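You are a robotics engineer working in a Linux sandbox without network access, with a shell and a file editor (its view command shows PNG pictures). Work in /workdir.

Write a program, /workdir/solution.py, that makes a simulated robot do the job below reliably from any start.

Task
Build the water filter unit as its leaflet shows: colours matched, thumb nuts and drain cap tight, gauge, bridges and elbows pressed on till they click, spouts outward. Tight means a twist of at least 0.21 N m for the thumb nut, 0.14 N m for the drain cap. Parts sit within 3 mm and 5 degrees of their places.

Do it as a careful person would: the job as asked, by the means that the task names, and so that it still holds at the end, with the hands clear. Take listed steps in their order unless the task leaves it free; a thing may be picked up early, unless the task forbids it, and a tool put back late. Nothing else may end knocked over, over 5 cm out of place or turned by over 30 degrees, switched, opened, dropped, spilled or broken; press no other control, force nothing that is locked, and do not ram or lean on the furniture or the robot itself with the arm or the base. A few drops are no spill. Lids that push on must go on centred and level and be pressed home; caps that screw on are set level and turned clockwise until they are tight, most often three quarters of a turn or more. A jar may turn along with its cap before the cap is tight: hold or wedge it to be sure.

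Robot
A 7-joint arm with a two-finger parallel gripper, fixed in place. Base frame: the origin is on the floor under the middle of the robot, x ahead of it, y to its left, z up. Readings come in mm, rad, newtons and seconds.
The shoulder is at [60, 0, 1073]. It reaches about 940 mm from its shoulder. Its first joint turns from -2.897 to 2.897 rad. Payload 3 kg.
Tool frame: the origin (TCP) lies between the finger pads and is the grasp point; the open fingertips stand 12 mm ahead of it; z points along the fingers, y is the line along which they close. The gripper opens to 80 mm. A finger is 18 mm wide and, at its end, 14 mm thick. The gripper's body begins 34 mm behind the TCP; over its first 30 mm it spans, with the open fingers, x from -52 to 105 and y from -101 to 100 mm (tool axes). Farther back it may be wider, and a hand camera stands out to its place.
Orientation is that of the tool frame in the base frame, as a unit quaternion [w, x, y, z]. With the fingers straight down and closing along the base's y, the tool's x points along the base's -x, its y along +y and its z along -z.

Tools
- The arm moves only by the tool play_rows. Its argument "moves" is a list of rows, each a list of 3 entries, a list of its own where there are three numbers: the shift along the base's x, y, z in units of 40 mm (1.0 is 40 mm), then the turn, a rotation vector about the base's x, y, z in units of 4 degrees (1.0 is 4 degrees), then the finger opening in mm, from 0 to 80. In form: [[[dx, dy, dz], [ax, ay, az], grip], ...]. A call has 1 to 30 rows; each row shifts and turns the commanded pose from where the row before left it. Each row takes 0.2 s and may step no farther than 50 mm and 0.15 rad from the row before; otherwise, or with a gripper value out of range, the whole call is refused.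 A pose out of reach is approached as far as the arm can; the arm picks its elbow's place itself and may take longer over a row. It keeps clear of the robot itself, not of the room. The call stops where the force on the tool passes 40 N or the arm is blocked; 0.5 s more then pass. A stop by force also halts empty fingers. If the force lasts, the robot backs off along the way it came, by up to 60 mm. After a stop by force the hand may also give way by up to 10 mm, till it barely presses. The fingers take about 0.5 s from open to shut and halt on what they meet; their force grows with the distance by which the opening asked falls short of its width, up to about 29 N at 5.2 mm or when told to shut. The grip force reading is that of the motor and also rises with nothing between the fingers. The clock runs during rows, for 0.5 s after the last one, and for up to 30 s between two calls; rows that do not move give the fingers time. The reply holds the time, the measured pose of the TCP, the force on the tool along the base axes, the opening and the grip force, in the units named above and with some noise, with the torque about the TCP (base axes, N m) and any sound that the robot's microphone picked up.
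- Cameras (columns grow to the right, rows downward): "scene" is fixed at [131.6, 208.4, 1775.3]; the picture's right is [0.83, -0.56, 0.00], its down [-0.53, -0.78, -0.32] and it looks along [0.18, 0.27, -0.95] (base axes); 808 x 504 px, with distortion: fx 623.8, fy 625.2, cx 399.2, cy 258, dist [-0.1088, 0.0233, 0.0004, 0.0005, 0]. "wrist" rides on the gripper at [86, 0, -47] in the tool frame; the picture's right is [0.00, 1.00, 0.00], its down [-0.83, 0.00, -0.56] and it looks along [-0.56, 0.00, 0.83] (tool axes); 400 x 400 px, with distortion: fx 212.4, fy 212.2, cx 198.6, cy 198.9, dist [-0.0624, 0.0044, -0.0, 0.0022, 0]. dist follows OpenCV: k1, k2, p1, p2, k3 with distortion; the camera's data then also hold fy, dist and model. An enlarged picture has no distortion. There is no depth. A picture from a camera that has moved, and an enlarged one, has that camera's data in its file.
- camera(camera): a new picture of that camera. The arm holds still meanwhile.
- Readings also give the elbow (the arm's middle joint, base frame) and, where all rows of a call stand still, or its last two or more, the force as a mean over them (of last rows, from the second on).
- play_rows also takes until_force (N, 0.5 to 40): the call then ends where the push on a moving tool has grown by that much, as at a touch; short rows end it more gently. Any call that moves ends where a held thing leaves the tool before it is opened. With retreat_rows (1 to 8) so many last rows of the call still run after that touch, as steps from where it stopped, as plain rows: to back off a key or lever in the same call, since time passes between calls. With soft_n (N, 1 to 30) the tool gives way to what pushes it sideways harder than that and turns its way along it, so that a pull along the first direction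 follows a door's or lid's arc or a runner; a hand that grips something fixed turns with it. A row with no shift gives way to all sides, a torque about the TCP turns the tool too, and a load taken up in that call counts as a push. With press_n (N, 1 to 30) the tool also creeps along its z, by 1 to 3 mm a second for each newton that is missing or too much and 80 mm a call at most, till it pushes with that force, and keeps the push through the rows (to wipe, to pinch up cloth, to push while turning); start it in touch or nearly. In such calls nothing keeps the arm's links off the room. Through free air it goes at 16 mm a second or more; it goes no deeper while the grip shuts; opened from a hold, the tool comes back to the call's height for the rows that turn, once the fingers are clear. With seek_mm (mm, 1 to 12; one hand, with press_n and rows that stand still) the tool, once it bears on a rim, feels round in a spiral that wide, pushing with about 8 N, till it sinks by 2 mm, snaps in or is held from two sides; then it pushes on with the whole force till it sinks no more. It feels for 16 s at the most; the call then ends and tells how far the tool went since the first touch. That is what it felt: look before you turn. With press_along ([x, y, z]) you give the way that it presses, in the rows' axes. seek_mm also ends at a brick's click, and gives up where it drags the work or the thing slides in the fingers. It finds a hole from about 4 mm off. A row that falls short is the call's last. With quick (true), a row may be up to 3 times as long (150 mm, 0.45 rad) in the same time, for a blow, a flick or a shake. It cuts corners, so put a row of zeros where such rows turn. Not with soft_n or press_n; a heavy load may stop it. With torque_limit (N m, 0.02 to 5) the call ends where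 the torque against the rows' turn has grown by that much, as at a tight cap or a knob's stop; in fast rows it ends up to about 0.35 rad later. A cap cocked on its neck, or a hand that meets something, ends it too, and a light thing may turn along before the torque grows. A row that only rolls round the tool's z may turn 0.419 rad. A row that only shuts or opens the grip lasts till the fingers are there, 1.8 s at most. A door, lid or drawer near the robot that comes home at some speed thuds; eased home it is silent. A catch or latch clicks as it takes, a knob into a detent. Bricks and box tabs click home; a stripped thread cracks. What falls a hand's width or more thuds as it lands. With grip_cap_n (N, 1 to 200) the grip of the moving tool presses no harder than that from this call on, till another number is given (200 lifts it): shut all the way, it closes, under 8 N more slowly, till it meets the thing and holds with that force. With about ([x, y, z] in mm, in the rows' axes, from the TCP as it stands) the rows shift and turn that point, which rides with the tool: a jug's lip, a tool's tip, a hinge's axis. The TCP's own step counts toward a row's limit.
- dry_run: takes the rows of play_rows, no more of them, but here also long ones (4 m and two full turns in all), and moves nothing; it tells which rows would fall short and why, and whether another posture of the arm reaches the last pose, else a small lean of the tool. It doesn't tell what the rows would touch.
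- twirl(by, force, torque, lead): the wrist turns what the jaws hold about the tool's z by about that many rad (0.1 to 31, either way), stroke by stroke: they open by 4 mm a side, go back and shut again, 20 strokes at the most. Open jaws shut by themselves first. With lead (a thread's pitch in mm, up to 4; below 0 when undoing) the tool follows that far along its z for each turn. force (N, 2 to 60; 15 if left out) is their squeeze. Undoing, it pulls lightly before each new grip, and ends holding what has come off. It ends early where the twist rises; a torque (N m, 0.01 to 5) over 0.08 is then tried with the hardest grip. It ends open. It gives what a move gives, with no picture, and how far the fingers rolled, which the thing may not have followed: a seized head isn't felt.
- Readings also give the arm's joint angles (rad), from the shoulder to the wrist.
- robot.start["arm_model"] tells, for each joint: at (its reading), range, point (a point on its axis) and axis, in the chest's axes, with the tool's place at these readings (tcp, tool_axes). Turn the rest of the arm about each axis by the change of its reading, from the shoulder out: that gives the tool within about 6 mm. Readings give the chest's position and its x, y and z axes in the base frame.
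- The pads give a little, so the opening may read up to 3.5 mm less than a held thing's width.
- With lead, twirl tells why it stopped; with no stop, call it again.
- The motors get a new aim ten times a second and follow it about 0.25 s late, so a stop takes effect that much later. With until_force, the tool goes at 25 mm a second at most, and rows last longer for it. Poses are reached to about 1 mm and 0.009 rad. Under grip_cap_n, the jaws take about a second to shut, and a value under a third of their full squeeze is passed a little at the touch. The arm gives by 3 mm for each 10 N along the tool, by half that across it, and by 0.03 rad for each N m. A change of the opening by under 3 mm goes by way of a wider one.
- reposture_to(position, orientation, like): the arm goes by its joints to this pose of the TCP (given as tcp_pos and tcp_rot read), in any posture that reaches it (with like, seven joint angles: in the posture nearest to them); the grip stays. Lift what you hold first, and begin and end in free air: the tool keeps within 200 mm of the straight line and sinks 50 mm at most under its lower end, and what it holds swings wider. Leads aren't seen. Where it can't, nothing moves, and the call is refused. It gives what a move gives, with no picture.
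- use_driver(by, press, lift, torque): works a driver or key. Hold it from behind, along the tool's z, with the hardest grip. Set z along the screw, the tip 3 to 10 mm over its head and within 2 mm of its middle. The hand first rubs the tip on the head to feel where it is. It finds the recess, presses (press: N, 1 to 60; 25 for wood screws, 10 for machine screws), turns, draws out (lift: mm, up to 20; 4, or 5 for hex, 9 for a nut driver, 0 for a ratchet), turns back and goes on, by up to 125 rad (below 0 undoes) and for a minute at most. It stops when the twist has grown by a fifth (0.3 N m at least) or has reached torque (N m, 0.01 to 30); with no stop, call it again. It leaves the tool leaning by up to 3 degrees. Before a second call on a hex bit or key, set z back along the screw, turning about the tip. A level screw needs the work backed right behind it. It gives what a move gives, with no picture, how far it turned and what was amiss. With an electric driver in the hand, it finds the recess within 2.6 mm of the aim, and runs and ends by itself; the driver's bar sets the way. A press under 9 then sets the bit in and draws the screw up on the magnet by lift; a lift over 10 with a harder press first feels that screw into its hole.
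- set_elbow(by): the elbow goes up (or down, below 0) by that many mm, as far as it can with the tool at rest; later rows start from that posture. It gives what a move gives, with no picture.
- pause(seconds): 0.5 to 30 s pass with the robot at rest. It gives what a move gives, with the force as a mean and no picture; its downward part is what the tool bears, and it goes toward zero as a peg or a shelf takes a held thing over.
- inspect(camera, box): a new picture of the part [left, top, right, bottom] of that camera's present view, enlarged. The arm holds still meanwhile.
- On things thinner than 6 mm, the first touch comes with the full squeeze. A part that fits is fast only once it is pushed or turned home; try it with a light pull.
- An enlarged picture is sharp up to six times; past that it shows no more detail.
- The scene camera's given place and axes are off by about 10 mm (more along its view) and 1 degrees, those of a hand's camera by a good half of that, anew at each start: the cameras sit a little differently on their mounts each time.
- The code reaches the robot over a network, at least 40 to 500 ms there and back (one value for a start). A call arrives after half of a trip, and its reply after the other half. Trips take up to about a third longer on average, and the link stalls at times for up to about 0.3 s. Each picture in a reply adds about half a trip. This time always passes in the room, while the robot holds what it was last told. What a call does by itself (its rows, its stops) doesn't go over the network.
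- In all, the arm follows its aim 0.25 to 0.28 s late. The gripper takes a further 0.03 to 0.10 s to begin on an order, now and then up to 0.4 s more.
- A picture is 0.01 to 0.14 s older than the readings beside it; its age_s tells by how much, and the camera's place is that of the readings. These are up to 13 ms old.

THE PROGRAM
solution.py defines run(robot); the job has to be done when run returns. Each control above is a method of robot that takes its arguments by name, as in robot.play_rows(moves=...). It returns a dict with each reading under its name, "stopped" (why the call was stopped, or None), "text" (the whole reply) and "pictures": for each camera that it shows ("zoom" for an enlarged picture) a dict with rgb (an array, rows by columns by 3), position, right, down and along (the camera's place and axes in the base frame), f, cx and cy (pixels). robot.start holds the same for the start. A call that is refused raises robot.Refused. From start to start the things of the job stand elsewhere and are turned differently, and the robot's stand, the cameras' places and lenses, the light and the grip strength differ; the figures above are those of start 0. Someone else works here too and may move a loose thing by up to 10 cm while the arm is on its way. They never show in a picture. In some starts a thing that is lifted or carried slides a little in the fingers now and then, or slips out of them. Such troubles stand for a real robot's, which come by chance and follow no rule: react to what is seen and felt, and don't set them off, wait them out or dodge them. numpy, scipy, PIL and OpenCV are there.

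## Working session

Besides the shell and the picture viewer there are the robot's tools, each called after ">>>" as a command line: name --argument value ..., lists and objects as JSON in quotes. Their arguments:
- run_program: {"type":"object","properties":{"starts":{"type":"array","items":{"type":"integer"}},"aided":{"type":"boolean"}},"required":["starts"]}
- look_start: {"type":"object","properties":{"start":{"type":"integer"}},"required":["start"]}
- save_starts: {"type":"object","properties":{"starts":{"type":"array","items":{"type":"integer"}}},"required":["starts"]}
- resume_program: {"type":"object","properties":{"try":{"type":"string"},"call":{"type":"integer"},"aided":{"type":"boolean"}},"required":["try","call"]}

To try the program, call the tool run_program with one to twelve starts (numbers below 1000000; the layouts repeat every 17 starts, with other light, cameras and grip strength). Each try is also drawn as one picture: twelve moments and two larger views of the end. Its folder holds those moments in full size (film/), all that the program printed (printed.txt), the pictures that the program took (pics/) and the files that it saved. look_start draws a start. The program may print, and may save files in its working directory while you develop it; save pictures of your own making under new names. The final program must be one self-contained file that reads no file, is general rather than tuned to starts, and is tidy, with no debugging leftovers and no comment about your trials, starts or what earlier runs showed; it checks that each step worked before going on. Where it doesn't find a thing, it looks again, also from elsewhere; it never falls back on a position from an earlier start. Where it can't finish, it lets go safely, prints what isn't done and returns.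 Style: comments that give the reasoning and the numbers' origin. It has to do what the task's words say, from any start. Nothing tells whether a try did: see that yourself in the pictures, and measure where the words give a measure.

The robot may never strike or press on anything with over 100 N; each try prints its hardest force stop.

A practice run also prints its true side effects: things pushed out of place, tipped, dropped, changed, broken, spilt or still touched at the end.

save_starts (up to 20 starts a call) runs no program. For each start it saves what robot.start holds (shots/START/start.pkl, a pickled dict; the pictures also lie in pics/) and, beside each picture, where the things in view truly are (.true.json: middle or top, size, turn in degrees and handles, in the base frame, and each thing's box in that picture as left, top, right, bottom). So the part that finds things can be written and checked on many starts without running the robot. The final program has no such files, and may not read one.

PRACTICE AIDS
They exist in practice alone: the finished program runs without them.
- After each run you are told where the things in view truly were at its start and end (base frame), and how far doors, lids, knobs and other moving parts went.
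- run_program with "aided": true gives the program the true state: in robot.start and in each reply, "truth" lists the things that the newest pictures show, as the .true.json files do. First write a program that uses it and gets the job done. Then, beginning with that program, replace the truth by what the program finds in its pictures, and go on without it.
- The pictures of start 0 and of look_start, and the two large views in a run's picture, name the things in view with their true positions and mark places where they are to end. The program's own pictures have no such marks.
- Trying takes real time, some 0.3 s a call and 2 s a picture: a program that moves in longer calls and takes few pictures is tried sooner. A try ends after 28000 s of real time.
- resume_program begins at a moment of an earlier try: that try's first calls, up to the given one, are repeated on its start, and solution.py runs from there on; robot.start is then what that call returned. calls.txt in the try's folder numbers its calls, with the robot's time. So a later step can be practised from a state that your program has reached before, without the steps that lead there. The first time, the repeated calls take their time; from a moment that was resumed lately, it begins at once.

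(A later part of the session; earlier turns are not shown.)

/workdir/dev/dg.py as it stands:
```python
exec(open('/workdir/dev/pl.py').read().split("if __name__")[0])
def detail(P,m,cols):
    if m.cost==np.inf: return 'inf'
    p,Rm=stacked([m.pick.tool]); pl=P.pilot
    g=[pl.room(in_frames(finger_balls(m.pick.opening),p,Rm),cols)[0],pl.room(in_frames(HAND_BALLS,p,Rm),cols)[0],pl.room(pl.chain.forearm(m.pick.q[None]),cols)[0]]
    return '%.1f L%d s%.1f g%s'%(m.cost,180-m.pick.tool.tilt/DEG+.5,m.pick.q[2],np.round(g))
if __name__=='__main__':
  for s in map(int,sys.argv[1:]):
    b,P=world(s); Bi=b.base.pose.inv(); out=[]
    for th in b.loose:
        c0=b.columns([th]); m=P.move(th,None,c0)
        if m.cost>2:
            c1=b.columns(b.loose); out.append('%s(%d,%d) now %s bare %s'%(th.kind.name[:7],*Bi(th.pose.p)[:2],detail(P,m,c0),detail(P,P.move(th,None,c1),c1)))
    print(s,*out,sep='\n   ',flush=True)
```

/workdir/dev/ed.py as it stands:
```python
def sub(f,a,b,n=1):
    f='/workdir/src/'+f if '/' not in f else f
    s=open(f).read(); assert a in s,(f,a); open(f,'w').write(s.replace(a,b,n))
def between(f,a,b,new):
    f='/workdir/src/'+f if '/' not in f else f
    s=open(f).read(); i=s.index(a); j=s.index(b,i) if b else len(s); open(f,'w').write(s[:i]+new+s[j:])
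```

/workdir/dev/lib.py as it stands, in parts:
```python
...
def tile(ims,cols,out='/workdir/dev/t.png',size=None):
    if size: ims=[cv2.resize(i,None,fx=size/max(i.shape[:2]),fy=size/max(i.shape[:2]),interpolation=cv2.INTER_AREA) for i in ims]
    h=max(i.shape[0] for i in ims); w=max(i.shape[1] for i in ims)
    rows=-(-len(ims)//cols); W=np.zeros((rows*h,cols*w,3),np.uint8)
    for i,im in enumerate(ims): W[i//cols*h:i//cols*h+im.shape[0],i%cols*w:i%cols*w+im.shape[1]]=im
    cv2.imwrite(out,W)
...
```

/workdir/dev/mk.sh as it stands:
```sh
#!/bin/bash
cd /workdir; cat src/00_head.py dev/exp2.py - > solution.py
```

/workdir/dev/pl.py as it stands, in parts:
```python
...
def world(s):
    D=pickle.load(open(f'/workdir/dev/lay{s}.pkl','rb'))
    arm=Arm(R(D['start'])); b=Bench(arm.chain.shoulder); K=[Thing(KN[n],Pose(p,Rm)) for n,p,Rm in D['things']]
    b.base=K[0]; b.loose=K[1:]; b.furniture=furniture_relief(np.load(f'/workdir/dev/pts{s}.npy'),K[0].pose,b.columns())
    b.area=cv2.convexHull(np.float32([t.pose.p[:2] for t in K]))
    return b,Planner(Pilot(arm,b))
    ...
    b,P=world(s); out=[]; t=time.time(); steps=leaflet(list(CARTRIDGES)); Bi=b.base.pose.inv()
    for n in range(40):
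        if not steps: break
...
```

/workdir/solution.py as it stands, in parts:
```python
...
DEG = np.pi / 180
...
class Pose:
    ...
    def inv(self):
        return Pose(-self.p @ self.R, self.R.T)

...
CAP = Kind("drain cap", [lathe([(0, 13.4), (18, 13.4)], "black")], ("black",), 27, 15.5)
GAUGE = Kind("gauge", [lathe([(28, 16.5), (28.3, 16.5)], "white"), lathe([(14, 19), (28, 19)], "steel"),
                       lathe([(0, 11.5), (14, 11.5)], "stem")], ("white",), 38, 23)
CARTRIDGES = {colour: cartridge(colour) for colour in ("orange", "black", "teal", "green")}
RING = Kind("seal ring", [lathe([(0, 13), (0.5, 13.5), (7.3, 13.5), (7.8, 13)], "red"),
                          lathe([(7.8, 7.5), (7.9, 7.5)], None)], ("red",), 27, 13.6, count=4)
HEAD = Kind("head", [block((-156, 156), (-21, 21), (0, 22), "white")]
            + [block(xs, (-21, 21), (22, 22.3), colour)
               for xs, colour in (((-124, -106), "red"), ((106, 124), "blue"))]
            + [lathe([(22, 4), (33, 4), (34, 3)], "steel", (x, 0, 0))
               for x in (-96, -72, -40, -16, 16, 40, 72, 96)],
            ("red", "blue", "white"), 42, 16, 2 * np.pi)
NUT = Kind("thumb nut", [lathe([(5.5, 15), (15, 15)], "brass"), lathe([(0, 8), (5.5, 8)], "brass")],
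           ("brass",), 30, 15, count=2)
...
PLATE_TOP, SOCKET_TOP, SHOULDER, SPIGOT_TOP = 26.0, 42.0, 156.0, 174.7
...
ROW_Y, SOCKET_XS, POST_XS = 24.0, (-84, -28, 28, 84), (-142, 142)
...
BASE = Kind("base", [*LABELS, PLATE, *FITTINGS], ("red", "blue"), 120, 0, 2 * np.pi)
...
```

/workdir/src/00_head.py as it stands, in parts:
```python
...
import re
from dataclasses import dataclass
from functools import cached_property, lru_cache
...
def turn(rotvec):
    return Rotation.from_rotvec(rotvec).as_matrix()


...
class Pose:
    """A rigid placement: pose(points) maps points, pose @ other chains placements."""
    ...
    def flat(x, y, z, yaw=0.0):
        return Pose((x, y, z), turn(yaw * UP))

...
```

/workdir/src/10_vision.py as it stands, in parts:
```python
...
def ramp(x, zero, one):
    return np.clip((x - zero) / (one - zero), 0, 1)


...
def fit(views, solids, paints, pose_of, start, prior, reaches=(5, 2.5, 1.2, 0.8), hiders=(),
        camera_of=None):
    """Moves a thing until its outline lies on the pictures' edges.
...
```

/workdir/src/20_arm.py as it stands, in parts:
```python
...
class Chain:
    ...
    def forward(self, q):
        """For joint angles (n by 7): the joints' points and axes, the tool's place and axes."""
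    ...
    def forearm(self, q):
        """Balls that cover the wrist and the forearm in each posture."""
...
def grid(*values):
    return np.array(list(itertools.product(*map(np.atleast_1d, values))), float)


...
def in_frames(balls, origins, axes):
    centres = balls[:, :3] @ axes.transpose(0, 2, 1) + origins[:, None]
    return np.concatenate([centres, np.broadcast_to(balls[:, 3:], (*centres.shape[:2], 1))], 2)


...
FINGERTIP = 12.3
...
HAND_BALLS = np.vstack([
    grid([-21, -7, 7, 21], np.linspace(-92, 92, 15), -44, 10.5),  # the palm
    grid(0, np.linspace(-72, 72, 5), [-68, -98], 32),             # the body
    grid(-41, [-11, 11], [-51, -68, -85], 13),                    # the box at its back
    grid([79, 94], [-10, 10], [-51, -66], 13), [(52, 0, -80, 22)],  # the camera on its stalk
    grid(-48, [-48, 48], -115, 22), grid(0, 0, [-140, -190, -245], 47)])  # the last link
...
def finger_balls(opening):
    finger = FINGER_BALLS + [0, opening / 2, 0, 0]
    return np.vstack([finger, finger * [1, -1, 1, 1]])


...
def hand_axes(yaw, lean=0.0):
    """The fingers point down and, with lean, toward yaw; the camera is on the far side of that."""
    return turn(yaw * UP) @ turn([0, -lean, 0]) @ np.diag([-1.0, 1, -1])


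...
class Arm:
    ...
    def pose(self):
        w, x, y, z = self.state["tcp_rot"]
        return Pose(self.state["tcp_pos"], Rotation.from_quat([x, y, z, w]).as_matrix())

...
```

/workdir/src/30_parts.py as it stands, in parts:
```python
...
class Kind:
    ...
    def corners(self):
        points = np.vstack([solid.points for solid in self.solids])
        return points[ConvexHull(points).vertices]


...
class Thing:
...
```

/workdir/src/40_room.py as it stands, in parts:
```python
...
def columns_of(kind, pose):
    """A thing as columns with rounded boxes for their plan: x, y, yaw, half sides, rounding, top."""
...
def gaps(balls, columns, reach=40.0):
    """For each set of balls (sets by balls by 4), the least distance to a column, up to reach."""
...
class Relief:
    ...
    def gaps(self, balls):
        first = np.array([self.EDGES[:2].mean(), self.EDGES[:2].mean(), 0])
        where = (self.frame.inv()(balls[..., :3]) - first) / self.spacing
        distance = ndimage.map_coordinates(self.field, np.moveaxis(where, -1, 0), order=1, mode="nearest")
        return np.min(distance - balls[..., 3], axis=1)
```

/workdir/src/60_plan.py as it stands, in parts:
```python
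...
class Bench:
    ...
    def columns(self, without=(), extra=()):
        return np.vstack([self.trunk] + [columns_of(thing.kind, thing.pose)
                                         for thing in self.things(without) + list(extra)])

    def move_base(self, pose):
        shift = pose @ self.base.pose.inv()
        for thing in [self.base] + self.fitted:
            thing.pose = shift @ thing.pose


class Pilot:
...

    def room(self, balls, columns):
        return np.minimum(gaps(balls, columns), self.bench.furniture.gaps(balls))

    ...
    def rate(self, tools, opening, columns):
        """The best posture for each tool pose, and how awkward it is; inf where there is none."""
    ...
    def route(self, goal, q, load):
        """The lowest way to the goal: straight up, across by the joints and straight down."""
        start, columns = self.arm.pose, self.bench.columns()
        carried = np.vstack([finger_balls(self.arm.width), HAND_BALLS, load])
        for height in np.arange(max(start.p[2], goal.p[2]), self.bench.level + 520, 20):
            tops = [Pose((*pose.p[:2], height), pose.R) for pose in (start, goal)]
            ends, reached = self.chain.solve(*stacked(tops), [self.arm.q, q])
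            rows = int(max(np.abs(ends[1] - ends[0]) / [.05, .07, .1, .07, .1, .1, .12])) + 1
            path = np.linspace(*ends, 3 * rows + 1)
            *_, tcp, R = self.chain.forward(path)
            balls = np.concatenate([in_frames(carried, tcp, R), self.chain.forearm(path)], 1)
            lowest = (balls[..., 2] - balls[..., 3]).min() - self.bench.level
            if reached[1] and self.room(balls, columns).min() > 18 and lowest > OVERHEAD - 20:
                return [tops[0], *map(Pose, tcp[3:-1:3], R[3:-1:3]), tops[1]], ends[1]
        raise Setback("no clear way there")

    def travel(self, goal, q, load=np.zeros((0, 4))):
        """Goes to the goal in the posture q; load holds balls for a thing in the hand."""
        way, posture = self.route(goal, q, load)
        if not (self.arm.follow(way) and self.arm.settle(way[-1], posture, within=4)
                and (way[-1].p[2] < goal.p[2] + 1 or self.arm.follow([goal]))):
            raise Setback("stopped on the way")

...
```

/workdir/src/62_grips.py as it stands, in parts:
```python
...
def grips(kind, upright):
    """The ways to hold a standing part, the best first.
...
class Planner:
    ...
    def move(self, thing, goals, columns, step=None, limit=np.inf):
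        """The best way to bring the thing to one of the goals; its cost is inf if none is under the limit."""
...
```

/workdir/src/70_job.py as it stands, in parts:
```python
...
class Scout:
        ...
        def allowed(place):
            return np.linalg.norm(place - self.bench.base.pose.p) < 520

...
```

View /workdir/dev/t.png

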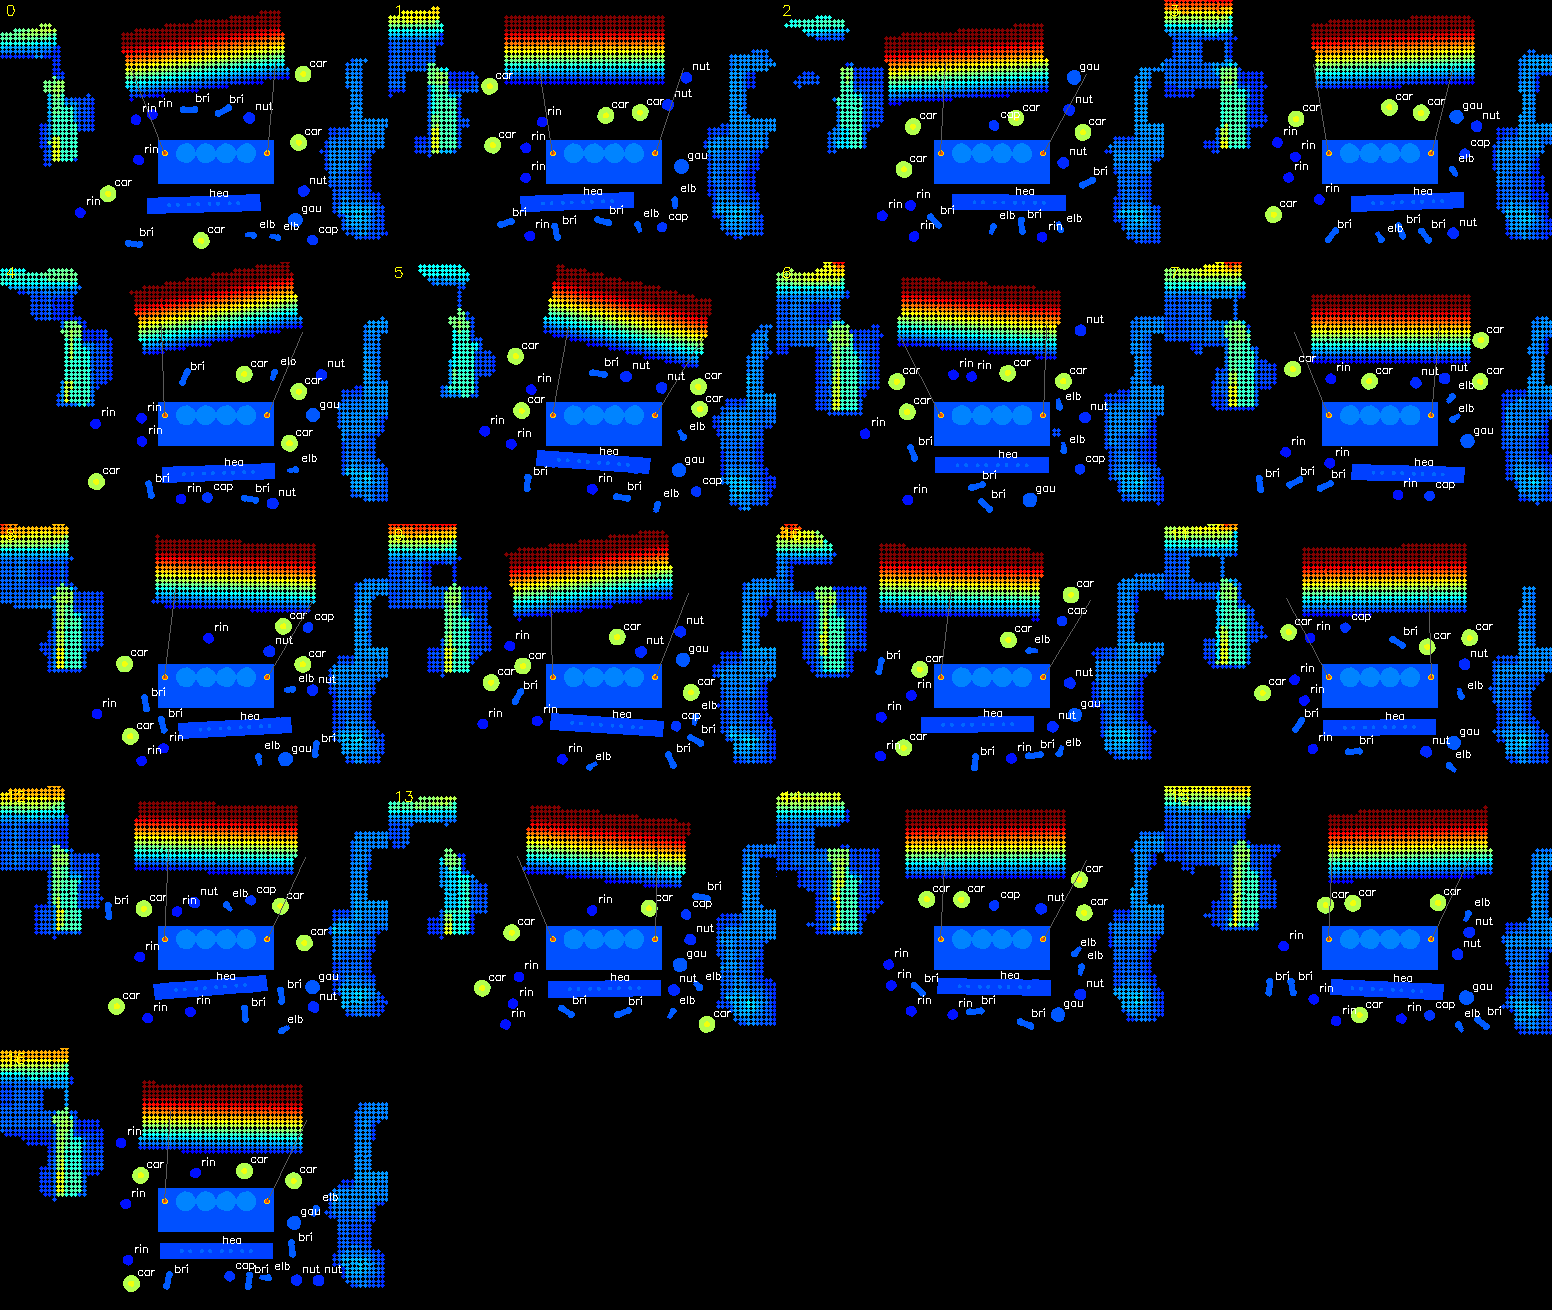

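```bash
cd /workdir && export OMP_NUM_THREADS=1 && cat > dev/sh.py <<'E'
exec(open('/workdir/dev/dg.py').read().split("if __name__")[0])
C={2:(227,234),5:(159,100),7:(-136,125),8:(255,162),9:(211,150),16:(-263,186),-16:(-56,102),12:(-108,101)}
for s in map(int,sys.argv[1:]):
    b,P=world(abs(s)); B=b.base.pose; th=min(b.loose,key=lambda t:np.linalg.norm(B.inv()(t.pose.p)[:2]-C[s])); out=[]
    for d in [(x,0) for x in (-100,-70,-45,-25,25,45,70,100)]+[(0,-25),(0,25),(0,-60)]:
        b.base.pose=B@Pose((*d,0)); c=b.columns(b.loose); m=P.move(th,None,c)
        plate=columns_of(BASE,b.base.pose)
        n=[t.kind.name.split()[-1][:3] for t in b.loose if gaps(np.append(t.pose(t.kind.corners)*[1,1,0]+[0,0,745],0*t.kind.corners[:,:1],1)[None],plate)[0]<6]
        out.append('%s %.1f %s'%(d,m.cost,','.join(n)))
    print(s,th.kind.name,*out,sep=' | ',flush=True)
E
(timeout 550 python3 dev/sh.py 2 5 7 -16 > /tmp/a.txt 2>&1 &  timeout 550 python3 dev/sh.py 8 9 16 12 > /tmp/b.txt 2>&1; wait); cat /tmp/a.txt /tmp/b.txt
```

```text
Traceback (most recent call last):
  File "/workdir/dev/sh.py", line 1, in <module>
    exec(open('/workdir/dev/dg.py').read().split("if __name__")[0])
    ~~~~^^^^^^^^^^^^^^^^^^^^^^^^^^^^^^^^^^^^^^^^^^^^^^^^^^^^^^^^^^^
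  File "<string>", line 1
    exec(open('/workdir/dev/pl.py').read().split("
                                                 ^
SyntaxError: unterminated string literal (detected at line 1)
Traceback (most recent call last):
  File "/workdir/dev/sh.py", line 1, in <module>
    exec(open('/workdir/dev/dg.py').read().split("if __name__")[0])
    ~~~~^^^^^^^^^^^^^^^^^^^^^^^^^^^^^^^^^^^^^^^^^^^^^^^^^^^^^^^^^^^
  File "<string>", line 1
    exec(open('/workdir/dev/pl.py').read().split("
                                                 ^
SyntaxError: unterminated string literal (detected at line 1)
```

```bash
cd /workdir && export OMP_NUM_THREADS=1 && sed -i "1s|.*|exec(open('/workdir/dev/pl.py').read().split('if __name__')[0])|" dev/sh.py; (timeout 550 python3 dev/sh.py 2 5 7 -16 > /tmp/a.txt 2>&1 &  timeout 550 python3 dev/sh.py 8 9 16 12 > /tmp/b.txt 2>&1; wait); cat /tmp/a.txt /tmp/b.txt
```

```text
2 | gauge | (-100, 0) inf car | (-70, 0) inf car | (-45, 0) inf  | (-25, 0) inf  | (25, 0) inf nut | (45, 0) inf nut | (70, 0) inf nut | (100, 0) inf car,bri,nut | (0, -25) inf hea | (0, 25) inf cap | (0, -60) inf hea
5 | thumb nut | (-100, 0) 0.5 car,rin | (-70, 0) 1.2 car | (-45, 0) 1.9 car | (-25, 0) inf  | (25, 0) inf  | (45, 0) inf elb | (70, 0) inf elb | (100, 0) 1.3 car,elb | (0, -25) inf hea | (0, 25) inf nut | (0, -60) 0.4 hea
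7 | seal ring | (-100, 0) 0.7 rin | (-70, 0) 0.7  | (-45, 0) 1.2  | (-25, 0) 1.7  | (25, 0) 1.8 elb | (45, 0) 1.0 elb,elb | (70, 0) 0.5 gau,elb,elb | (100, 0) 0.2 gau,elb,elb | (0, -25) 0.6  | (0, 25) inf  | (0, -60) 0.3 hea,rin
-16 | seal ring | (-100, 0) 0.4 rin | (-70, 0) 0.4  | (-45, 0) 0.9  | (-25, 0) 1.7  | (25, 0) inf  | (45, 0) inf car,gau | (70, 0) inf car,gau | (100, 0) inf car,gau,elb | (0, -25) 0.8  | (0, 25) 2.6 car,rin | (0, -60) 0.4 hea
8 | drain cap | (-100, 0) 1.5 car,bri | (-70, 0) 2.9 car,bri | (-45, 0) inf bri | (-25, 0) inf bri | (25, 0) inf elb | (45, 0) inf elb | (70, 0) inf car,elb | (100, 0) 2.3 car,nut,elb | (0, -25) inf bri | (0, 25) inf nut | (0, -60) inf hea,bri
9 | thumb nut | (-100, 0) 0.6 car,bri | (-70, 0) 0.8 car,bri | (-45, 0) 1.2 car | (-25, 0) 1.9  | (25, 0) inf  | (45, 0) 1.8 gau | (70, 0) inf car,gau | (100, 0) 1.1 car,gau | (0, -25) inf hea | (0, 25) inf nut | (0, -60) inf hea
16 | seal ring | (-100, 0) inf rin | (-70, 0) inf  | (-45, 0) inf  | (-25, 0) inf  | (25, 0) inf  | (45, 0) inf car,gau | (70, 0) inf car,gau | (100, 0) inf car,gau,elb | (0, -25) inf  | (0, 25) inf car,rin | (0, -60) inf hea
12 | seal ring | (-100, 0) 0.6 rin | (-70, 0) 1.0 rin | (-45, 0) 1.6 rin | (-25, 0) 1.5  | (25, 0) 0.7  | (45, 0) 0.6  | (70, 0) 0.4 car | (100, 0) 0.2 car | (0, -25) 0.6 hea | (0, 25) inf rin | (0, -60) 0.2 hea
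```

```bash
cd /workdir && export OMP_NUM_THREADS=1 && cat > dev/sh2.py <<'E'
exec(open('/workdir/dev/pl.py').read().split('if __name__')[0])
C={2:(227,234),5:(159,100),7:(-136,125),8:(255,162),9:(211,150),16:(-263,186),-16:(-56,102),12:(-108,101)}
for s in map(int,sys.argv[1:]):
  b,P=world(abs(s)); B=b.base.pose; th=min(b.loose,key=lambda t:np.linalg.norm(B.inv()(t.pose.p)[:2]-C[s])); k=th.kind
  for d in [(0,0),(-45,0),(-100,0),(100,0)] if s in (2,16,8) else [(0,0)]:
    b.base.pose=B@Pose((*d,0)); c=b.columns(b.loose); out=[]
    for off,roll in [(0,0),(1,0),(-1,0)]+([] if k is RING else [(0,10),(0,-10)]):
        best=(np.inf,); o=off*((80-k.width)/2-4)
        for g in grips(k,False):
            tools=[th.pose@Pose.flat(0,0,0,a)@g.pose@Pose((0,o,-4*bool(roll)),turn([roll*DEG,0,0])) for a in np.arange(0,360,5)*DEG]
            q,cost=P.pilot.rate(tools,80 if off else k.width+9,c); i=cost.argmin()
            best=min(best,(round(cost[i]+g.cost,2),round(180-g.pose.tilt/DEG),float(q[i,2].round(1))))
        out.append('o%d r%d %s'%(off,roll,[float(x) for x in best]))
    print(s,k.name,d,*out,sep=' | ',flush=True)
E
(timeout 550 python3 dev/sh2.py 2 5 7 -16 9 > /tmp/a.txt 2>&1 &  timeout 550 python3 dev/sh2.py 8  16 12 > /tmp/b.txt 2>&1; wait); cat /tmp/a.txt /tmp/b.txt
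```

```text
2 | gauge | (0, 0) | o0 r0 [inf] | o1 r0 [inf] | o-1 r0 [inf] | o0 r10 [inf] | o0 r-10 [inf]
2 | gauge | (-45, 0) | o0 r0 [inf] | o1 r0 [1.42, 30.0, -0.4] | o-1 r0 [0.94, 50.0, 0.0] | o0 r10 [1.36, 30.0, -0.4] | o0 r-10 [1.29, 50.0, 0.0]
2 | gauge | (-100, 0) | o0 r0 [inf] | o1 r0 [1.35, 30.0, 0.0] | o-1 r0 [0.92, 50.0, 0.0] | o0 r10 [1.69, 30.0, 0.0] | o0 r-10 [0.8, 40.0, 0.0]
2 | gauge | (100, 0) | o0 r0 [inf] | o1 r0 [1.2, 30.0, 0.0] | o-1 r0 [2.96, 40.0, -0.8] | o0 r10 [1.0, 30.0, 0.0] | o0 r-10 [inf]
5 | thumb nut | (0, 0) | o0 r0 [inf] | o1 r0 [inf] | o-1 r0 [inf] | o0 r10 [inf] | o0 r-10 [inf]
7 | seal ring | (0, 0) | o0 r0 [inf] | o1 r0 [1.41, 10.0, -0.4] | o-1 r0 [1.56, 10.0, -0.8]
-16 | seal ring | (0, 0) | o0 r0 [1.76, 10.0, -1.2] | o1 r0 [1.91, 10.0, -0.8] | o-1 r0 [2.24, 0.0, 1.2]
9 | thumb nut | (0, 0) | o0 r0 [inf] | o1 r0 [inf] | o-1 r0 [inf] | o0 r10 [inf] | o0 r-10 [inf]
8 | drain cap | (0, 0) | o0 r0 [inf] | o1 r0 [inf] | o-1 r0 [inf] | o0 r10 [inf] | o0 r-10 [inf]
8 | drain cap | (-45, 0) | o0 r0 [inf] | o1 r0 [inf] | o-1 r0 [inf] | o0 r10 [inf] | o0 r-10 [inf]
8 | drain cap | (-100, 0) | o0 r0 [1.44, 40.0, 0.8] | o1 r0 [0.88, 40.0, 0.4] | o-1 r0 [1.3, 40.0, 0.0] | o0 r10 [1.21, 40.0, 0.8] | o0 r-10 [1.16, 40.0, 0.8]
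8 | drain cap | (100, 0) | o0 r0 [1.72, 40.0, -0.4] | o1 r0 [inf] | o-1 r0 [1.37, 30.0, 0.0] | o0 r10 [1.35, 30.0, 0.0] | o0 r-10 [1.41, 30.0, 0.0]
16 | seal ring | (0, 0) | o0 r0 [1.17, 30.0, 0.0] | o1 r0 [1.19, 30.0, 0.0] | o-1 r0 [0.56, 20.0, 0.0]
16 | seal ring | (-45, 0) | o0 r0 [1.5, 30.0, -0.4] | o1 r0 [1.44, 30.0, -0.4] | o-1 r0 [0.99, 20.0, -0.4]
16 | seal ring | (-100, 0) | o0 r0 [inf] | o1 r0 [inf] | o-1 r0 [inf]
16 | seal ring | (100, 0) | o0 r0 [1.17, 30.0, 0.0] | o1 r0 [1.19, 30.0, 0.0] | o-1 r0 [0.56, 20.0, 0.0]
12 | seal ring | (0, 0) | o0 r0 [1.15, 20.0, 0.0] | o1 r0 [1.88, 20.0, 0.0] | o-1 r0 [1.34, 20.0, 0.4]
```

```bash
cd /workdir && export OMP_NUM_THREADS=1 && cat > src/62_grips.py <<'E'
# ---------------------------------------------------------------- choosing grips

RELEASE = 9.0  # how much wider than a part the fingers open to let it go, or to take it in a tight place
AWKWARD = 1.3  # from this cost on, a part is better moved to an open place first


@dataclass(eq=False)
class Grip:
    """The tool's pose in a part's frame, the width between the pads and how insecure that is."""
    pose: Pose
    width: float
    cost: float


@dataclass
class Reach:
    """A pose of the tool, the arm's posture there and how awkward that is."""
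    tool: Pose = None
    q: np.ndarray = None
    opening: float = 0
    cost: float = 0
    sweep: float = 0  # how far along its y the tool stands off the part, which one finger then sweeps in


@dataclass
class Move:
    """A way to take a thing to its seat or, with no step, to a free place on the bench."""
    thing: Thing
    grip: Grip = None
    pick: Reach = None
    place: Reach = None
    cost: float = np.inf
    step: Step = None

    def __bool__(self):
        return bool(self.cost < np.inf)

    @property
    def goal(self):
        return self.place.tool @ self.grip.pose.inv()


def cheapest(options):
    return min(options, key=lambda option: option.cost)


@lru_cache
def spins(period):
    """The turns about its axis after which a part looks the same."""
    return [Pose.flat(0, 0, 0, yaw) for yaw in np.arange(0, 2 * np.pi - 1e-6, period or 5 * DEG)]


@lru_cache
def grips(kind, upright):
    """The ways to hold a standing part, the best first.

    The flat pads keep a part as it stood, so the hand may lean, which lengthens its reach.
    """
    if kind is BASE:
        return [Grip(Pose((x, ROW_Y, PLATE_TOP + 15), hand_axes(yaw)), 53.4, 0)
                for x in SOCKET_XS[1:3] for yaw in (0, np.pi)]
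    spans = [(0, 0, kind.width)] + ([(np.pi / 2, np.mean(kind.ends), np.ptp(kind.ends))] if kind.ends else [])
    axis, options = grid(0, 0, np.arange(*kind.waist, 0.5)), []
    for lean, height, (yaw, x, width), side, short in itertools.product(
            np.array([0] if upright else [0, -10, 10, -20, 20, -30, 30, -40, -50]) * DEG, kind.grips, spans,
            (0, np.pi) if kind.period > np.pi else (0,), (0,) if kind.period or upright else (0, 6)):
        # The fingers' lowest corner stays a good mm over the part's foot.
        z = max(height, FINGERTIP * np.cos(lean) + 9 * np.sin(abs(lean)) + 1.3)
        pose = Pose((x - short * np.sign(lean), 0, z), hand_axes(yaw + side, lean))
        # The pads span 18 mm in x and reach from -8 to 12 in z; a long line of touch holds best.
        touch = np.sum(np.all(np.abs(pose.inv()(axis + [x, 0, 0]) - [0, 0, 2]) < [9, 1, 10], 1)) / 2
        if touch >= 4 and (lean or not short):
            options.append(Grip(pose, width, 0.6 * lean ** 2 + 0.15 * (height > kind.grips[0])
                                + 0.05 * short + 0.4 * bool(yaw) + 0.2 * ramp(touch, 6, 4)))
    return sorted(options, key=lambda grip: grip.cost)


class Planner:
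    """Decides which part is moved next, and finds grips with room at both ends of its way."""

    def __init__(self, pilot):
        self.pilot, self.bench = pilot, pilot.bench
        self.checked, self.picks = set(), {}

    def reach(self, poses, grip, opening, columns, span=0, sweep=0):
        """The least awkward way to hold a part so in one of these poses, with span more to either side."""
        hold = grip.pose @ Pose((0, sweep, 0))
        tools = [pose @ hold for pose in poses]
        q, cost = self.pilot.rate(tools, opening, columns)
        cost = np.max([np.roll(cost, by) for by in range(-span, span + 1)], 0)
        i = cost.argmin()
        return Reach(tools[i], q[i], opening, cost[i], sweep)

    def pick(self, thing, grip, columns):
        """Wide open fingers are safest; in tight places they open less, or come down off centre."""
        known = self.picks.setdefault((thing.pose, self.bench.furniture, hash(columns.tobytes())), {})
        if grip not in known:
            poses, best = [thing.pose @ spin for spin in spins(thing.kind.period)], Reach(cost=np.inf)
            ways = [(0, grip.width + 2 * RELEASE, 0), (0.15, grip.width + RELEASE, 0)]
            if thing.kind in (CAP, GAUGE, RING, NUT):
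                ways += [(0.7, 80, side * (80 - grip.width - RELEASE) / 2) for side in (-1, 1)]
            for cost, opening, sweep in ways:
                if best.cost > cost + 0.05:
                    reach = self.reach(poses, grip, opening, columns, sweep=sweep)
                    best = cheapest([best, replace(reach, cost=reach.cost + cost)])
            known[grip] = best
        return known[grip]

    def move(self, thing, goals, columns, step=None, limit=np.inf):
        """The best way to bring the thing to one of the goals, or with none, just to take it."""
        best, screwed = Move(thing), bool(step and thing.kind.twist)
        for grip in grips(thing.kind, screwed or thing.kind is HEAD):
            if grip.cost >= min(best.cost - 0.1, limit):
                break
            pick = self.pick(thing, grip, columns)
            if grip.cost + pick.cost < min(best.cost - 0.1, limit):
                # Screwing takes strokes of 60 degrees at least.
                place = self.reach(goals, grip, grip.width + RELEASE, columns, 6 * screwed) if goals else Reach()
                best = cheapest([best, Move(thing, grip, pick, place, grip.cost + pick.cost + place.cost, step)])
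        return best

    def taking(self, thing, without=(), limit=np.inf):
        return self.move(thing, None, self.bench.columns([thing, *without]), limit=limit)

    def fitting(self, thing, step, columns, limit=np.inf):
        seats = [self.bench.base.pose @ step.seat @ spin for spin in spins(step.kind.period)]
        return self.move(thing, seats, columns, step, limit)

    def later(self, thing, steps, without=(), limit=np.inf):
        """The cost of fitting the thing once its turn has come and the unit has grown."""
        turn_of = {step.kind: n for n, group in enumerate(steps) for step in group}
        n = turn_of[thing.kind]
        step = next(step for step in steps[n] if step.kind is thing.kind)
        gone = [other for other in self.bench.loose if turn_of[other.kind] < n]
        seated = [Thing(s.kind, self.bench.base.pose @ s.seat) for s in sum(steps[:n + 1], []) if s is not step]
        return self.fitting(thing, step, self.bench.columns([thing, *gone, *without], seated), limit).cost

    def free_places(self, thing):
        """Places on the bench within easy reach, the roomiest first."""
        bench = self.bench
        places = bench.base.pose(grid(np.arange(-450, 450, 15), np.arange(-300, 300, 15), 0))
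        away = np.linalg.norm((places - self.pilot.chain.shoulder)[:, :2], axis=1)
        places = places[(away > 280) & (away < 760)
                        & [cv2.pointPolygonTest(bench.area, tuple(p[:2]), False) > 0 for p in places]]
        balls = np.append(places, np.zeros((len(places), 1)), 1)[:, None]
        columns = bench.columns([thing])
        # The fingers need room from all things, the hand, which is thrice as wide, from tall ones.
        tall = columns[:, 6] > bench.level + (60 if thing.kind.grips[0] < 60 else 170)
        room = np.min([gaps(balls, columns, 90), gaps(balls, columns[tall], 270) / 3 + 10,
                       bench.furniture.gaps(balls)], 0)
        while room.max() > 32:
            place = places[room.argmax()]
            room[np.linalg.norm(places - place, axis=1) < 45] = 0
            yield place

    def aside(self, thing, steps, allowed=lambda moved: True):
        """A move to an allowed free place from which the thing will be easy to fit."""
        kind, best = thing.kind, Move(thing)
        taking = self.taking(thing)
        if kind is HEAD or not taking:
            return best
        columns, period = self.bench.columns([thing]), min(kind.period, np.pi)
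        options = (Thing(kind, Pose.flat(*place, yaw)) for place in self.free_places(thing)
                   for yaw in np.arange(0, period or 0.1, 30 * DEG) + self.bench.base.pose.yaw)
        for moved in itertools.islice(filter(allowed, options), 48 if period else 12):
            cost = self.later(moved, steps, [thing], AWKWARD - 0.2)
            if cost < AWKWARD - 0.2:
                move = self.move(thing, [moved.pose @ spin for spin in spins(period)], columns, limit=best.cost - cost)
                best = cheapest([best, replace(move, cost=move.cost + cost)])
                if best.cost < taking.cost + 0.6:
                    break
        return best

    def unblocking(self, thing, steps):
        """A move that clears away a loose part that keeps the hand from the thing."""
        def remoteness(other):
            return np.linalg.norm(other.pose.p - thing.pose.p) / (1 + other.kind.waist[1] / 60)

        blockers = sorted((other for other in self.bench.loose if other is not thing and other.kind is not HEAD),
                          key=remoteness)[:6]
        freed = self.taking(thing, blockers)
        enough = min(self.taking(thing).cost - 0.5, freed.cost + 0.5)
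        if not freed.cost < enough:
            return Move(thing)
        for blocker in blockers[::-1]:
            fewer = [other for other in blockers if other is not blocker]
            move = self.taking(thing, fewer, enough)
            if move.cost < enough:
                blockers, freed = fewer, move
        balls = self.pilot.balls(freed.pick.q[None], freed.pick.opening)
        moves = (self.aside(blocker, steps, lambda moved: gaps(balls, columns_of(moved.kind, moved.pose)) > 30)
                 for blocker in blockers)
        return next(filter(None, moves), Move(thing))

    def sliding(self, thing, steps):
        """A move toward sliding the base so that its post no longer keeps the arm from the thing."""
        def in_way(other, slid):
            corners = other.pose(other.kind.corners)
            corners = np.column_stack([corners[:, :2], np.tile([self.bench.level, 0], (len(corners), 1))])
            return gaps(corners[None], columns_of(BASE, slid.pose)) < 8

        base, options = self.bench.base, []
        if any(other.kind in CARTRIDGES.values() for other in self.bench.fitted):
            return Move(thing)
        for shift in [(0, -25), *grid([-45, 45, -70, 70, -100, 100], 0)]:
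            slid = Thing(BASE, base.pose @ Pose((*shift, 0)))
            swept = [other for other in self.bench.loose if in_way(other, slid)]
            cost = self.move(thing, None, self.bench.columns(self.bench.things(), [slid]), limit=2.5).cost
            if cost < self.taking(thing, self.bench.loose).cost - 0.6 and thing not in swept:
                options.append((cost + 0.3 * len(swept) + np.linalg.norm(shift) / 200, slid, swept))
        for _, slid, swept in sorted(options, key=lambda option: option[0]):
            moves = [self.aside(other, steps, lambda moved: not in_way(moved, slid)) for other in swept]
            if not swept:
                moves = [self.move(base, [slid.pose], self.bench.columns([base]))]
            if all(moves):
                return cheapest(moves)
        return Move(thing)

    def making_room(self, things, steps):
        """A move that gets one of these things out of a place where it is, or will be, hard to take."""
        costs = {thing: self.later(thing, steps) for thing in things}
        hard = {thing: self.taking(thing).cost for thing in things if costs[thing] > AWKWARD}
        moves = itertools.chain(
            (self.aside(thing, steps) for thing in hard if hard[thing] < min(AWKWARD, costs[thing] - 0.5)),
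            (self.unblocking(thing, steps) for thing in hard if hard[thing] >= AWKWARD),
            (self.sliding(thing, steps) for thing in hard if hard[thing] > 1.9),
            (self.aside(thing, steps) for thing in hard if AWKWARD <= hard[thing] < costs[thing] - 0.5))
        return next(filter(None, moves), Move(None))

    def next_move(self, steps):
        """steps holds what remains of the leaflet, in groups."""
        # What the growing unit would shut in is first set down in the open.
        move = self.making_room([thing for thing in self.bench.loose if thing not in self.checked], steps)
        if move:
            self.checked.clear()
            return move
        self.checked.update(self.bench.loose)
        due = {step.kind: step for step in steps[0][::-1]}
        things = [thing for thing in self.bench.loose if thing.kind in due]
        move = cheapest([Move(None)] + [self.fitting(thing, due[thing.kind], self.bench.columns([thing]))
                                        for thing in things])
        return move or next(filter(None, (self.unblocking(thing, steps) for thing in things)), move)
E
python3 - <<'E'
exec(open('/workdir/dev/ed.py').read())
sub('00_head.py','import dataclass','import dataclass, replace')
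sub('60_plan.py','''    def room(self, balls''','''    def balls(self, q, opening, load=NO_LOAD):
        """Balls that cover the arm and what it carries, in each posture."""
        *_, tcp, R = self.chain.forward(q)
        return np.concatenate([in_frames(np.vstack([finger_balls(opening), HAND_BALLS, load]), tcp, R),
                               self.chain.forearm(q)], 1)

    def room(self, balls''')
sub('60_plan.py','''        carried = np.vstack([finger_balls(self.arm.width), HAND_BALLS, load])
''','')
sub('60_plan.py','''            balls = np.concatenate([in_frames(carried, tcp, R), self.chain.forearm(path)], 1)
''','''            balls = self.balls(path, self.arm.width, load)
''')
sub('60_plan.py','load=np.zeros((0, 4))','load=NO_LOAD')
sub('60_plan.py','''got to
''','''got to
NO_LOAD = np.zeros((0, 4))
''')
between('/workdir/dev/pl.py',"    for n in range(40)",None,'''    for n in range(45):
        if not steps: break
        m=P.next_move(steps)
        if not m:
            m.step=steps[0][0]; m.thing=next(t for t in b.loose if t.kind is m.step.kind)
        th=m.thing; at='%s(%d,%d)'%(th.kind.name.split()[-1][:4],*Bi(th.pose.p)[:2])
        if not m: out.append('**STUCK '+at)
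        elif m.cost>1.1 or not m.step: out.append(at+('' if m.step else '>(%d,%d)'%tuple(Bi(m.goal.p)[:2]))+' %.1f+%.1f'%(m.pick.cost,m.place.cost)+(' L%d'%(180-m.pick.tool.tilt/DEG+.5) if m.pick.tool.tilt<3.1 else '')+(' s%.1f'%m.pick.q[2] if m.pick.q[2] else '')+(' SW' if m.pick.sweep else ''))
        if th.kind is BASE: b.move_base(m.goal); continue
        b.loose.remove(th)
        if m.step:
            steps[0].remove(m.step); b.fitted.append(Thing(th.kind,b.base.pose@m.step.seat)); steps=[g for g in steps if g]
        else: b.loose.append(Thing(th.kind,m.goal))
    print(s,'%.0fs'%(time.time()-t),*out,sep='; ',flush=True)
''')
E
(timeout 570 python3 dev/pl.py 0 1 2 3 4 5 6 7 > /tmp/a.txt 2>&1 &  timeout 570 python3 dev/pl.py 8 9 10 11 12 13 14 15 16 > /tmp/b.txt 2>&1; wait); cat /tmp/a.txt /tmp/b.txt | cut -c1-700
```

```text
0; 60s; brid(20,142)>(180,-104) 0.0+0.0; brid(-74,144)>(-254,60) 0.5+0.0 L20 s0.4; nut(92,122)>(-164,-194) 0.0+0.2 L20; cart(-41,-218)>(0,135) 0.0+0.0; ring(-222,117)>(0,-209) 0.5+0.0 s-0.8; **STUCK head(-34,-116)
1; 23s; nut(178,158)>(135,-120) 0.1+0.1 L20; nut(228,234)>(-285,-90) 0.2+0.1 L20; **STUCK head(-73,-112)
2; 211s; nut(197,-2)>(-74,-195) 1.3+0.0 SW; cart(252,82)>(-75,135) 0.0+0.0; nut(214,144)>(255,0) 0.4+0.1 L20; cart(66,121)>(240,90) 0.0+0.0; cart(240,90)>(75,135) 0.0+0.0; cart(75,135)>(240,90) 0.0+0.0; cart(240,90)>(75,135) 0.0+0.0; cart(75,135)>(240,90) 0.0+0.0; cart(240,90)>(75,135) 0.0+0.0; cart(75,135)>(240,90) 0.0+0.0; cart(240,90)>(75,135) 0.0+0.0; cart(75,135)>(240,90) 0.0+0.0; cart(240,90)>(75,135) 0.0+0.0; cart(75,135)>(240,90) 0.0+0.0; cart(240,90)>(75,135) 0.0+0.0; cart(75,135)>(240,90) 0.0+0.0; cart(240,90)>(75,135) 0.0+0.0; cart(75,135)>(240,90) 0.0+0.0; cart(240,90)>(75,135) 0.0+0.0; cart(75,135)>(240,90) 0.0+0.0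; cart(240,90)>(75,135) 0.0+0.0; cart(75,135)>(240,90) 0.0+0.0; c
3; 31s; nut(268,99)>(-60,-195) 0.3+0.2 L20
4; 131s; brid(-86,130)>(-270,-15) 0.2+0.2 L20; cart(229,89)>(-255,-120) 0.0+0.0; nut(293,136)>(29,-210) 0.7+0.1 L30; cart(77,138)>(-330,-75) 0.0+0.0; elbo(163,142)>(-270,30) 1.1+0.1 L20 s-0.4
8; 98s; cart(186,165)>(269,-90) 0.1+0.0 L20; cart(240,59)>(-284,-14) 0.0+0.0; nut(148,96)>(45,-194) 1.1+0.0 L10 s-1.2; cart(269,-90)>(45,120) 0.0+0.0; elbo(212,-8)>(269,-90) 0.3+0.0; nut(268,-11)>(-29,-194) 0.2+0.0 s0.4; **STUCK cap(255,162)
9; 159s; cart(242,-17)>(60,-209) 0.0+0.0; cart(36,136)>(-254,-134) 0.1+0.0; nut(102,95)>(239,-29) 0.6+0.0 s-0.4; cart(-225,55)>(-179,-164) 0.0+0.0; base(0,0)>(-45,0) 0.0+0.0; gaug(219,72)>(179,-44) 0.1+0.0 L20 s0.4; nut(211,150)>(224,30) 0.6+0.3 L40 s0.8
10; 150s; nut(215,7)>(-105,-195) 0.3+0.0 s0.4; cart(-200,45)>(-165,-180) 0.1+0.0 L10; brid(-310,54)>(-300,0) 0.0+0.0; cart(45,127)>(-269,60) 0.0+0.0; elbo(102,98)>(0,-180) 0.6+0.0 L10; cart(219,252)>(-15,135) 0.9+0.0 L30; cap(194,180)>(-269,-45) 1.5+0.1 L10 s-1.2 SW; **STUCK head(-39,-107)
11; 40s; cap(-96,162)>(45,-195) 0.4+0.0 L30; cart(131,108)>(-284,74) 0.0+0.0; brid(49,121)>(210,-90) 0.3+0.0
12; 67s; cap(96,132)>(0,-210) 1.0+0.0 L10; nut(-60,126)>(-285,-14) 0.8+0.0 L20 s0.8; elbo(28,120)>(134,-180) 0.1+0.0; cart(-200,108)>(-240,-90) 0.0+0.0; brid(-298,102)>(-285,75) 0.0+0.0; ring(-108,101)>(-134,-194) 0.8+0.0 L20; **STUCK head(-15,-109)
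13; 22s; cap(228,92)>(-180,-210) 0.6+0.0 L30; ring(-32,104)>(-30,-210) 0.2+0.0 L10 s0.4
```

```bash
cd /workdir && export OMP_NUM_THREADS=1 && python3 - <<'E'
exec(open('/workdir/dev/ed.py').read())
sub('62_grips.py','''            if thing.kind in (CAP, GAUGE, RING, NUT):
                ways += [(0.7, 80, side * (80 - grip.width - RELEASE) / 2) for side in (-1, 1)]
''','''            # Only squat parts slide without tipping.
            sweep = {HEAD: 8, GAUGE: 16, NUT: 20, CAP: 20, RING: 20}.get(thing.kind)
            if sweep:
                ways += [(0.6, grip.width + RELEASE + 2 * sweep, side * sweep) for side in (-1, 1)]
''')
sub('62_grips.py','self.checked, self.picks = set(), {}','''self.checked, self.picks = set(), {}
        self.reserved = {}  # for a thing that has been freed, the balls of the arm as it will take it''')
sub('62_grips.py','''        for moved in itertools.islice(filter(allowed, options), 48 if period else 12):''','''        reserved = [balls for other, balls in self.reserved.items() if other in self.bench.loose and other is not thing]
        options = (moved for moved in options if allowed(moved)
                   and all(gaps(balls, columns_of(kind, moved.pose)) > 25 for balls in reserved))
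        for moved in itertools.islice(options, 48 if period else 12):''')
between('62_grips.py','        balls = self.pilot.balls(freed','    def sliding','''        self.reserved[thing] = self.pilot.balls(freed.pick.q[None], freed.pick.opening)
        return next(filter(None, (self.aside(blocker, steps) for blocker in blockers)), Move(thing))

''')
E
timeout 570 python3 -m cProfile -s tottime dev/pl.py 2 | head -20 | cut -c1-700 > /tmp/a.txt & timeout 570 python3 dev/pl.py 0 5 6 | cut -c1-700; wait; cat /tmp/a.txt
```

```text
0; 68s; brid(20,142)>(180,-104) 0.0+0.0; brid(-74,144)>(-254,60) 0.5+0.0 L20 s0.4; nut(92,122)>(-164,-194) 0.0+0.2 L20; cart(-41,-218)>(0,135) 0.0+0.0; ring(-222,117)>(0,-209) 0.5+0.0 s-0.8; **STUCK head(-34,-116)
5; 137s; brid(-16,140)>(-105,-179) 0.9+0.0 L10; nut(61,131)>(194,-194) 0.4+0.0 L10; cart(266,41)>(-285,90) 0.0+0.1 L20; cart(261,103)>(-45,120) 0.2+0.0 L30; ring(-257,-56)>(-255,-104) 0.0+0.0; cart(-228,37)>(-120,135) 0.0+0.0; elbo(220,-37)>(-270,-45) 0.0+0.4; elbo(-270,-45)>(255,-60) 0.4+0.0; elbo(255,-60)>(-270,-45) 0.0+0.4; elbo(-270,-45)>(255,-60) 0.4+0.0; elbo(255,-60)>(-270,-45) 0.0+0.4; elbo(-270,-45)>(255,-60) 0.4+0.0; elbo(255,-60)>(-270,-45) 0.0+0.4; elbo(-270,-45)>(255,-60) 0.4+0.0; elbo(255,-60)>(-270,-45) 0.0+0.4; elbo(-270,-45)>(255,-60) 0.4+0.0; elbo(255,-60)>(-270,-45) 0.0+0.4; elbo(-270,-45)>(255,-60) 0.4+0.0; elbo(255,-60)>(-270,-45) 0.0+0.4; elbo(-270,-45)>(255,-60) 0.4+0.
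6; 35s; cart(198,118)>(-300,-105) 0.0+0.0; elbo(187,47)>(-135,-210) 0.7+0.2 L50
2; 159s; nut(197,-2)>(-74,-195) 1.2+0.0 SW; cart(252,82)>(-75,135) 0.0+0.0; nut(214,144)>(255,0) 0.4+0.1 L20; cart(66,121)>(-150,-105) 0.0+0.0; base(0,0)>(-45,0) 0.0+0.6; cap(5,101) 0.7+0.5; gaug(227,234) 0.9+0.1 L50 SW
         26880848 function calls (26857300 primitive calls) in 161.159 seconds

   Ordered by: internal time

   ncalls  tottime  percall  cumtime  percall filename:lineno(function)
    16218   31.646    0.002   35.768    0.002 40_room.py:28(gaps)
     7247   17.768    0.002   83.152    0.011 20_arm.py:46(solve)
   113976   16.203    0.000   31.236    0.000 20_arm.py:21(forward)
   234453    9.986    0.000    9.986    0.000 {built-in method numpy._core._multiarray_umath.c_einsum}
   113361    7.433    0.000   19.354    0.000 numeric.py:1556(cross)
   405087    6.176    0.000    6.176    0.000 {method 'reduce' of 'numpy.ufunc' objects}
    16077    4.943    0.000    4.943    0.000 {built-in method scipy.ndimage._nd_image.geometric_transform}
   629035    4.709    0.000    4.978    0.000 00_head.py:48(__call__)
   719270    4.449    0.000    6.529    0.000 numeric.py:1420(normalize_axis_tuple)
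   105808    4.210    0.000    7.876    0.000 _linalg.py:382(solve)
  1444491    3.867    0.000    3.867    0.000 {built-in method numpy.array}
   356270    3.479    0.000   11.434    0.000 numeric.py:1482(moveaxis)
   608694    3.240    0.000    9.640    0.000 00_head.py:51(__matmul__)
   226297    2.069    0.000    2.737    0.000 _twodim_base_impl.py:176(eye)
```

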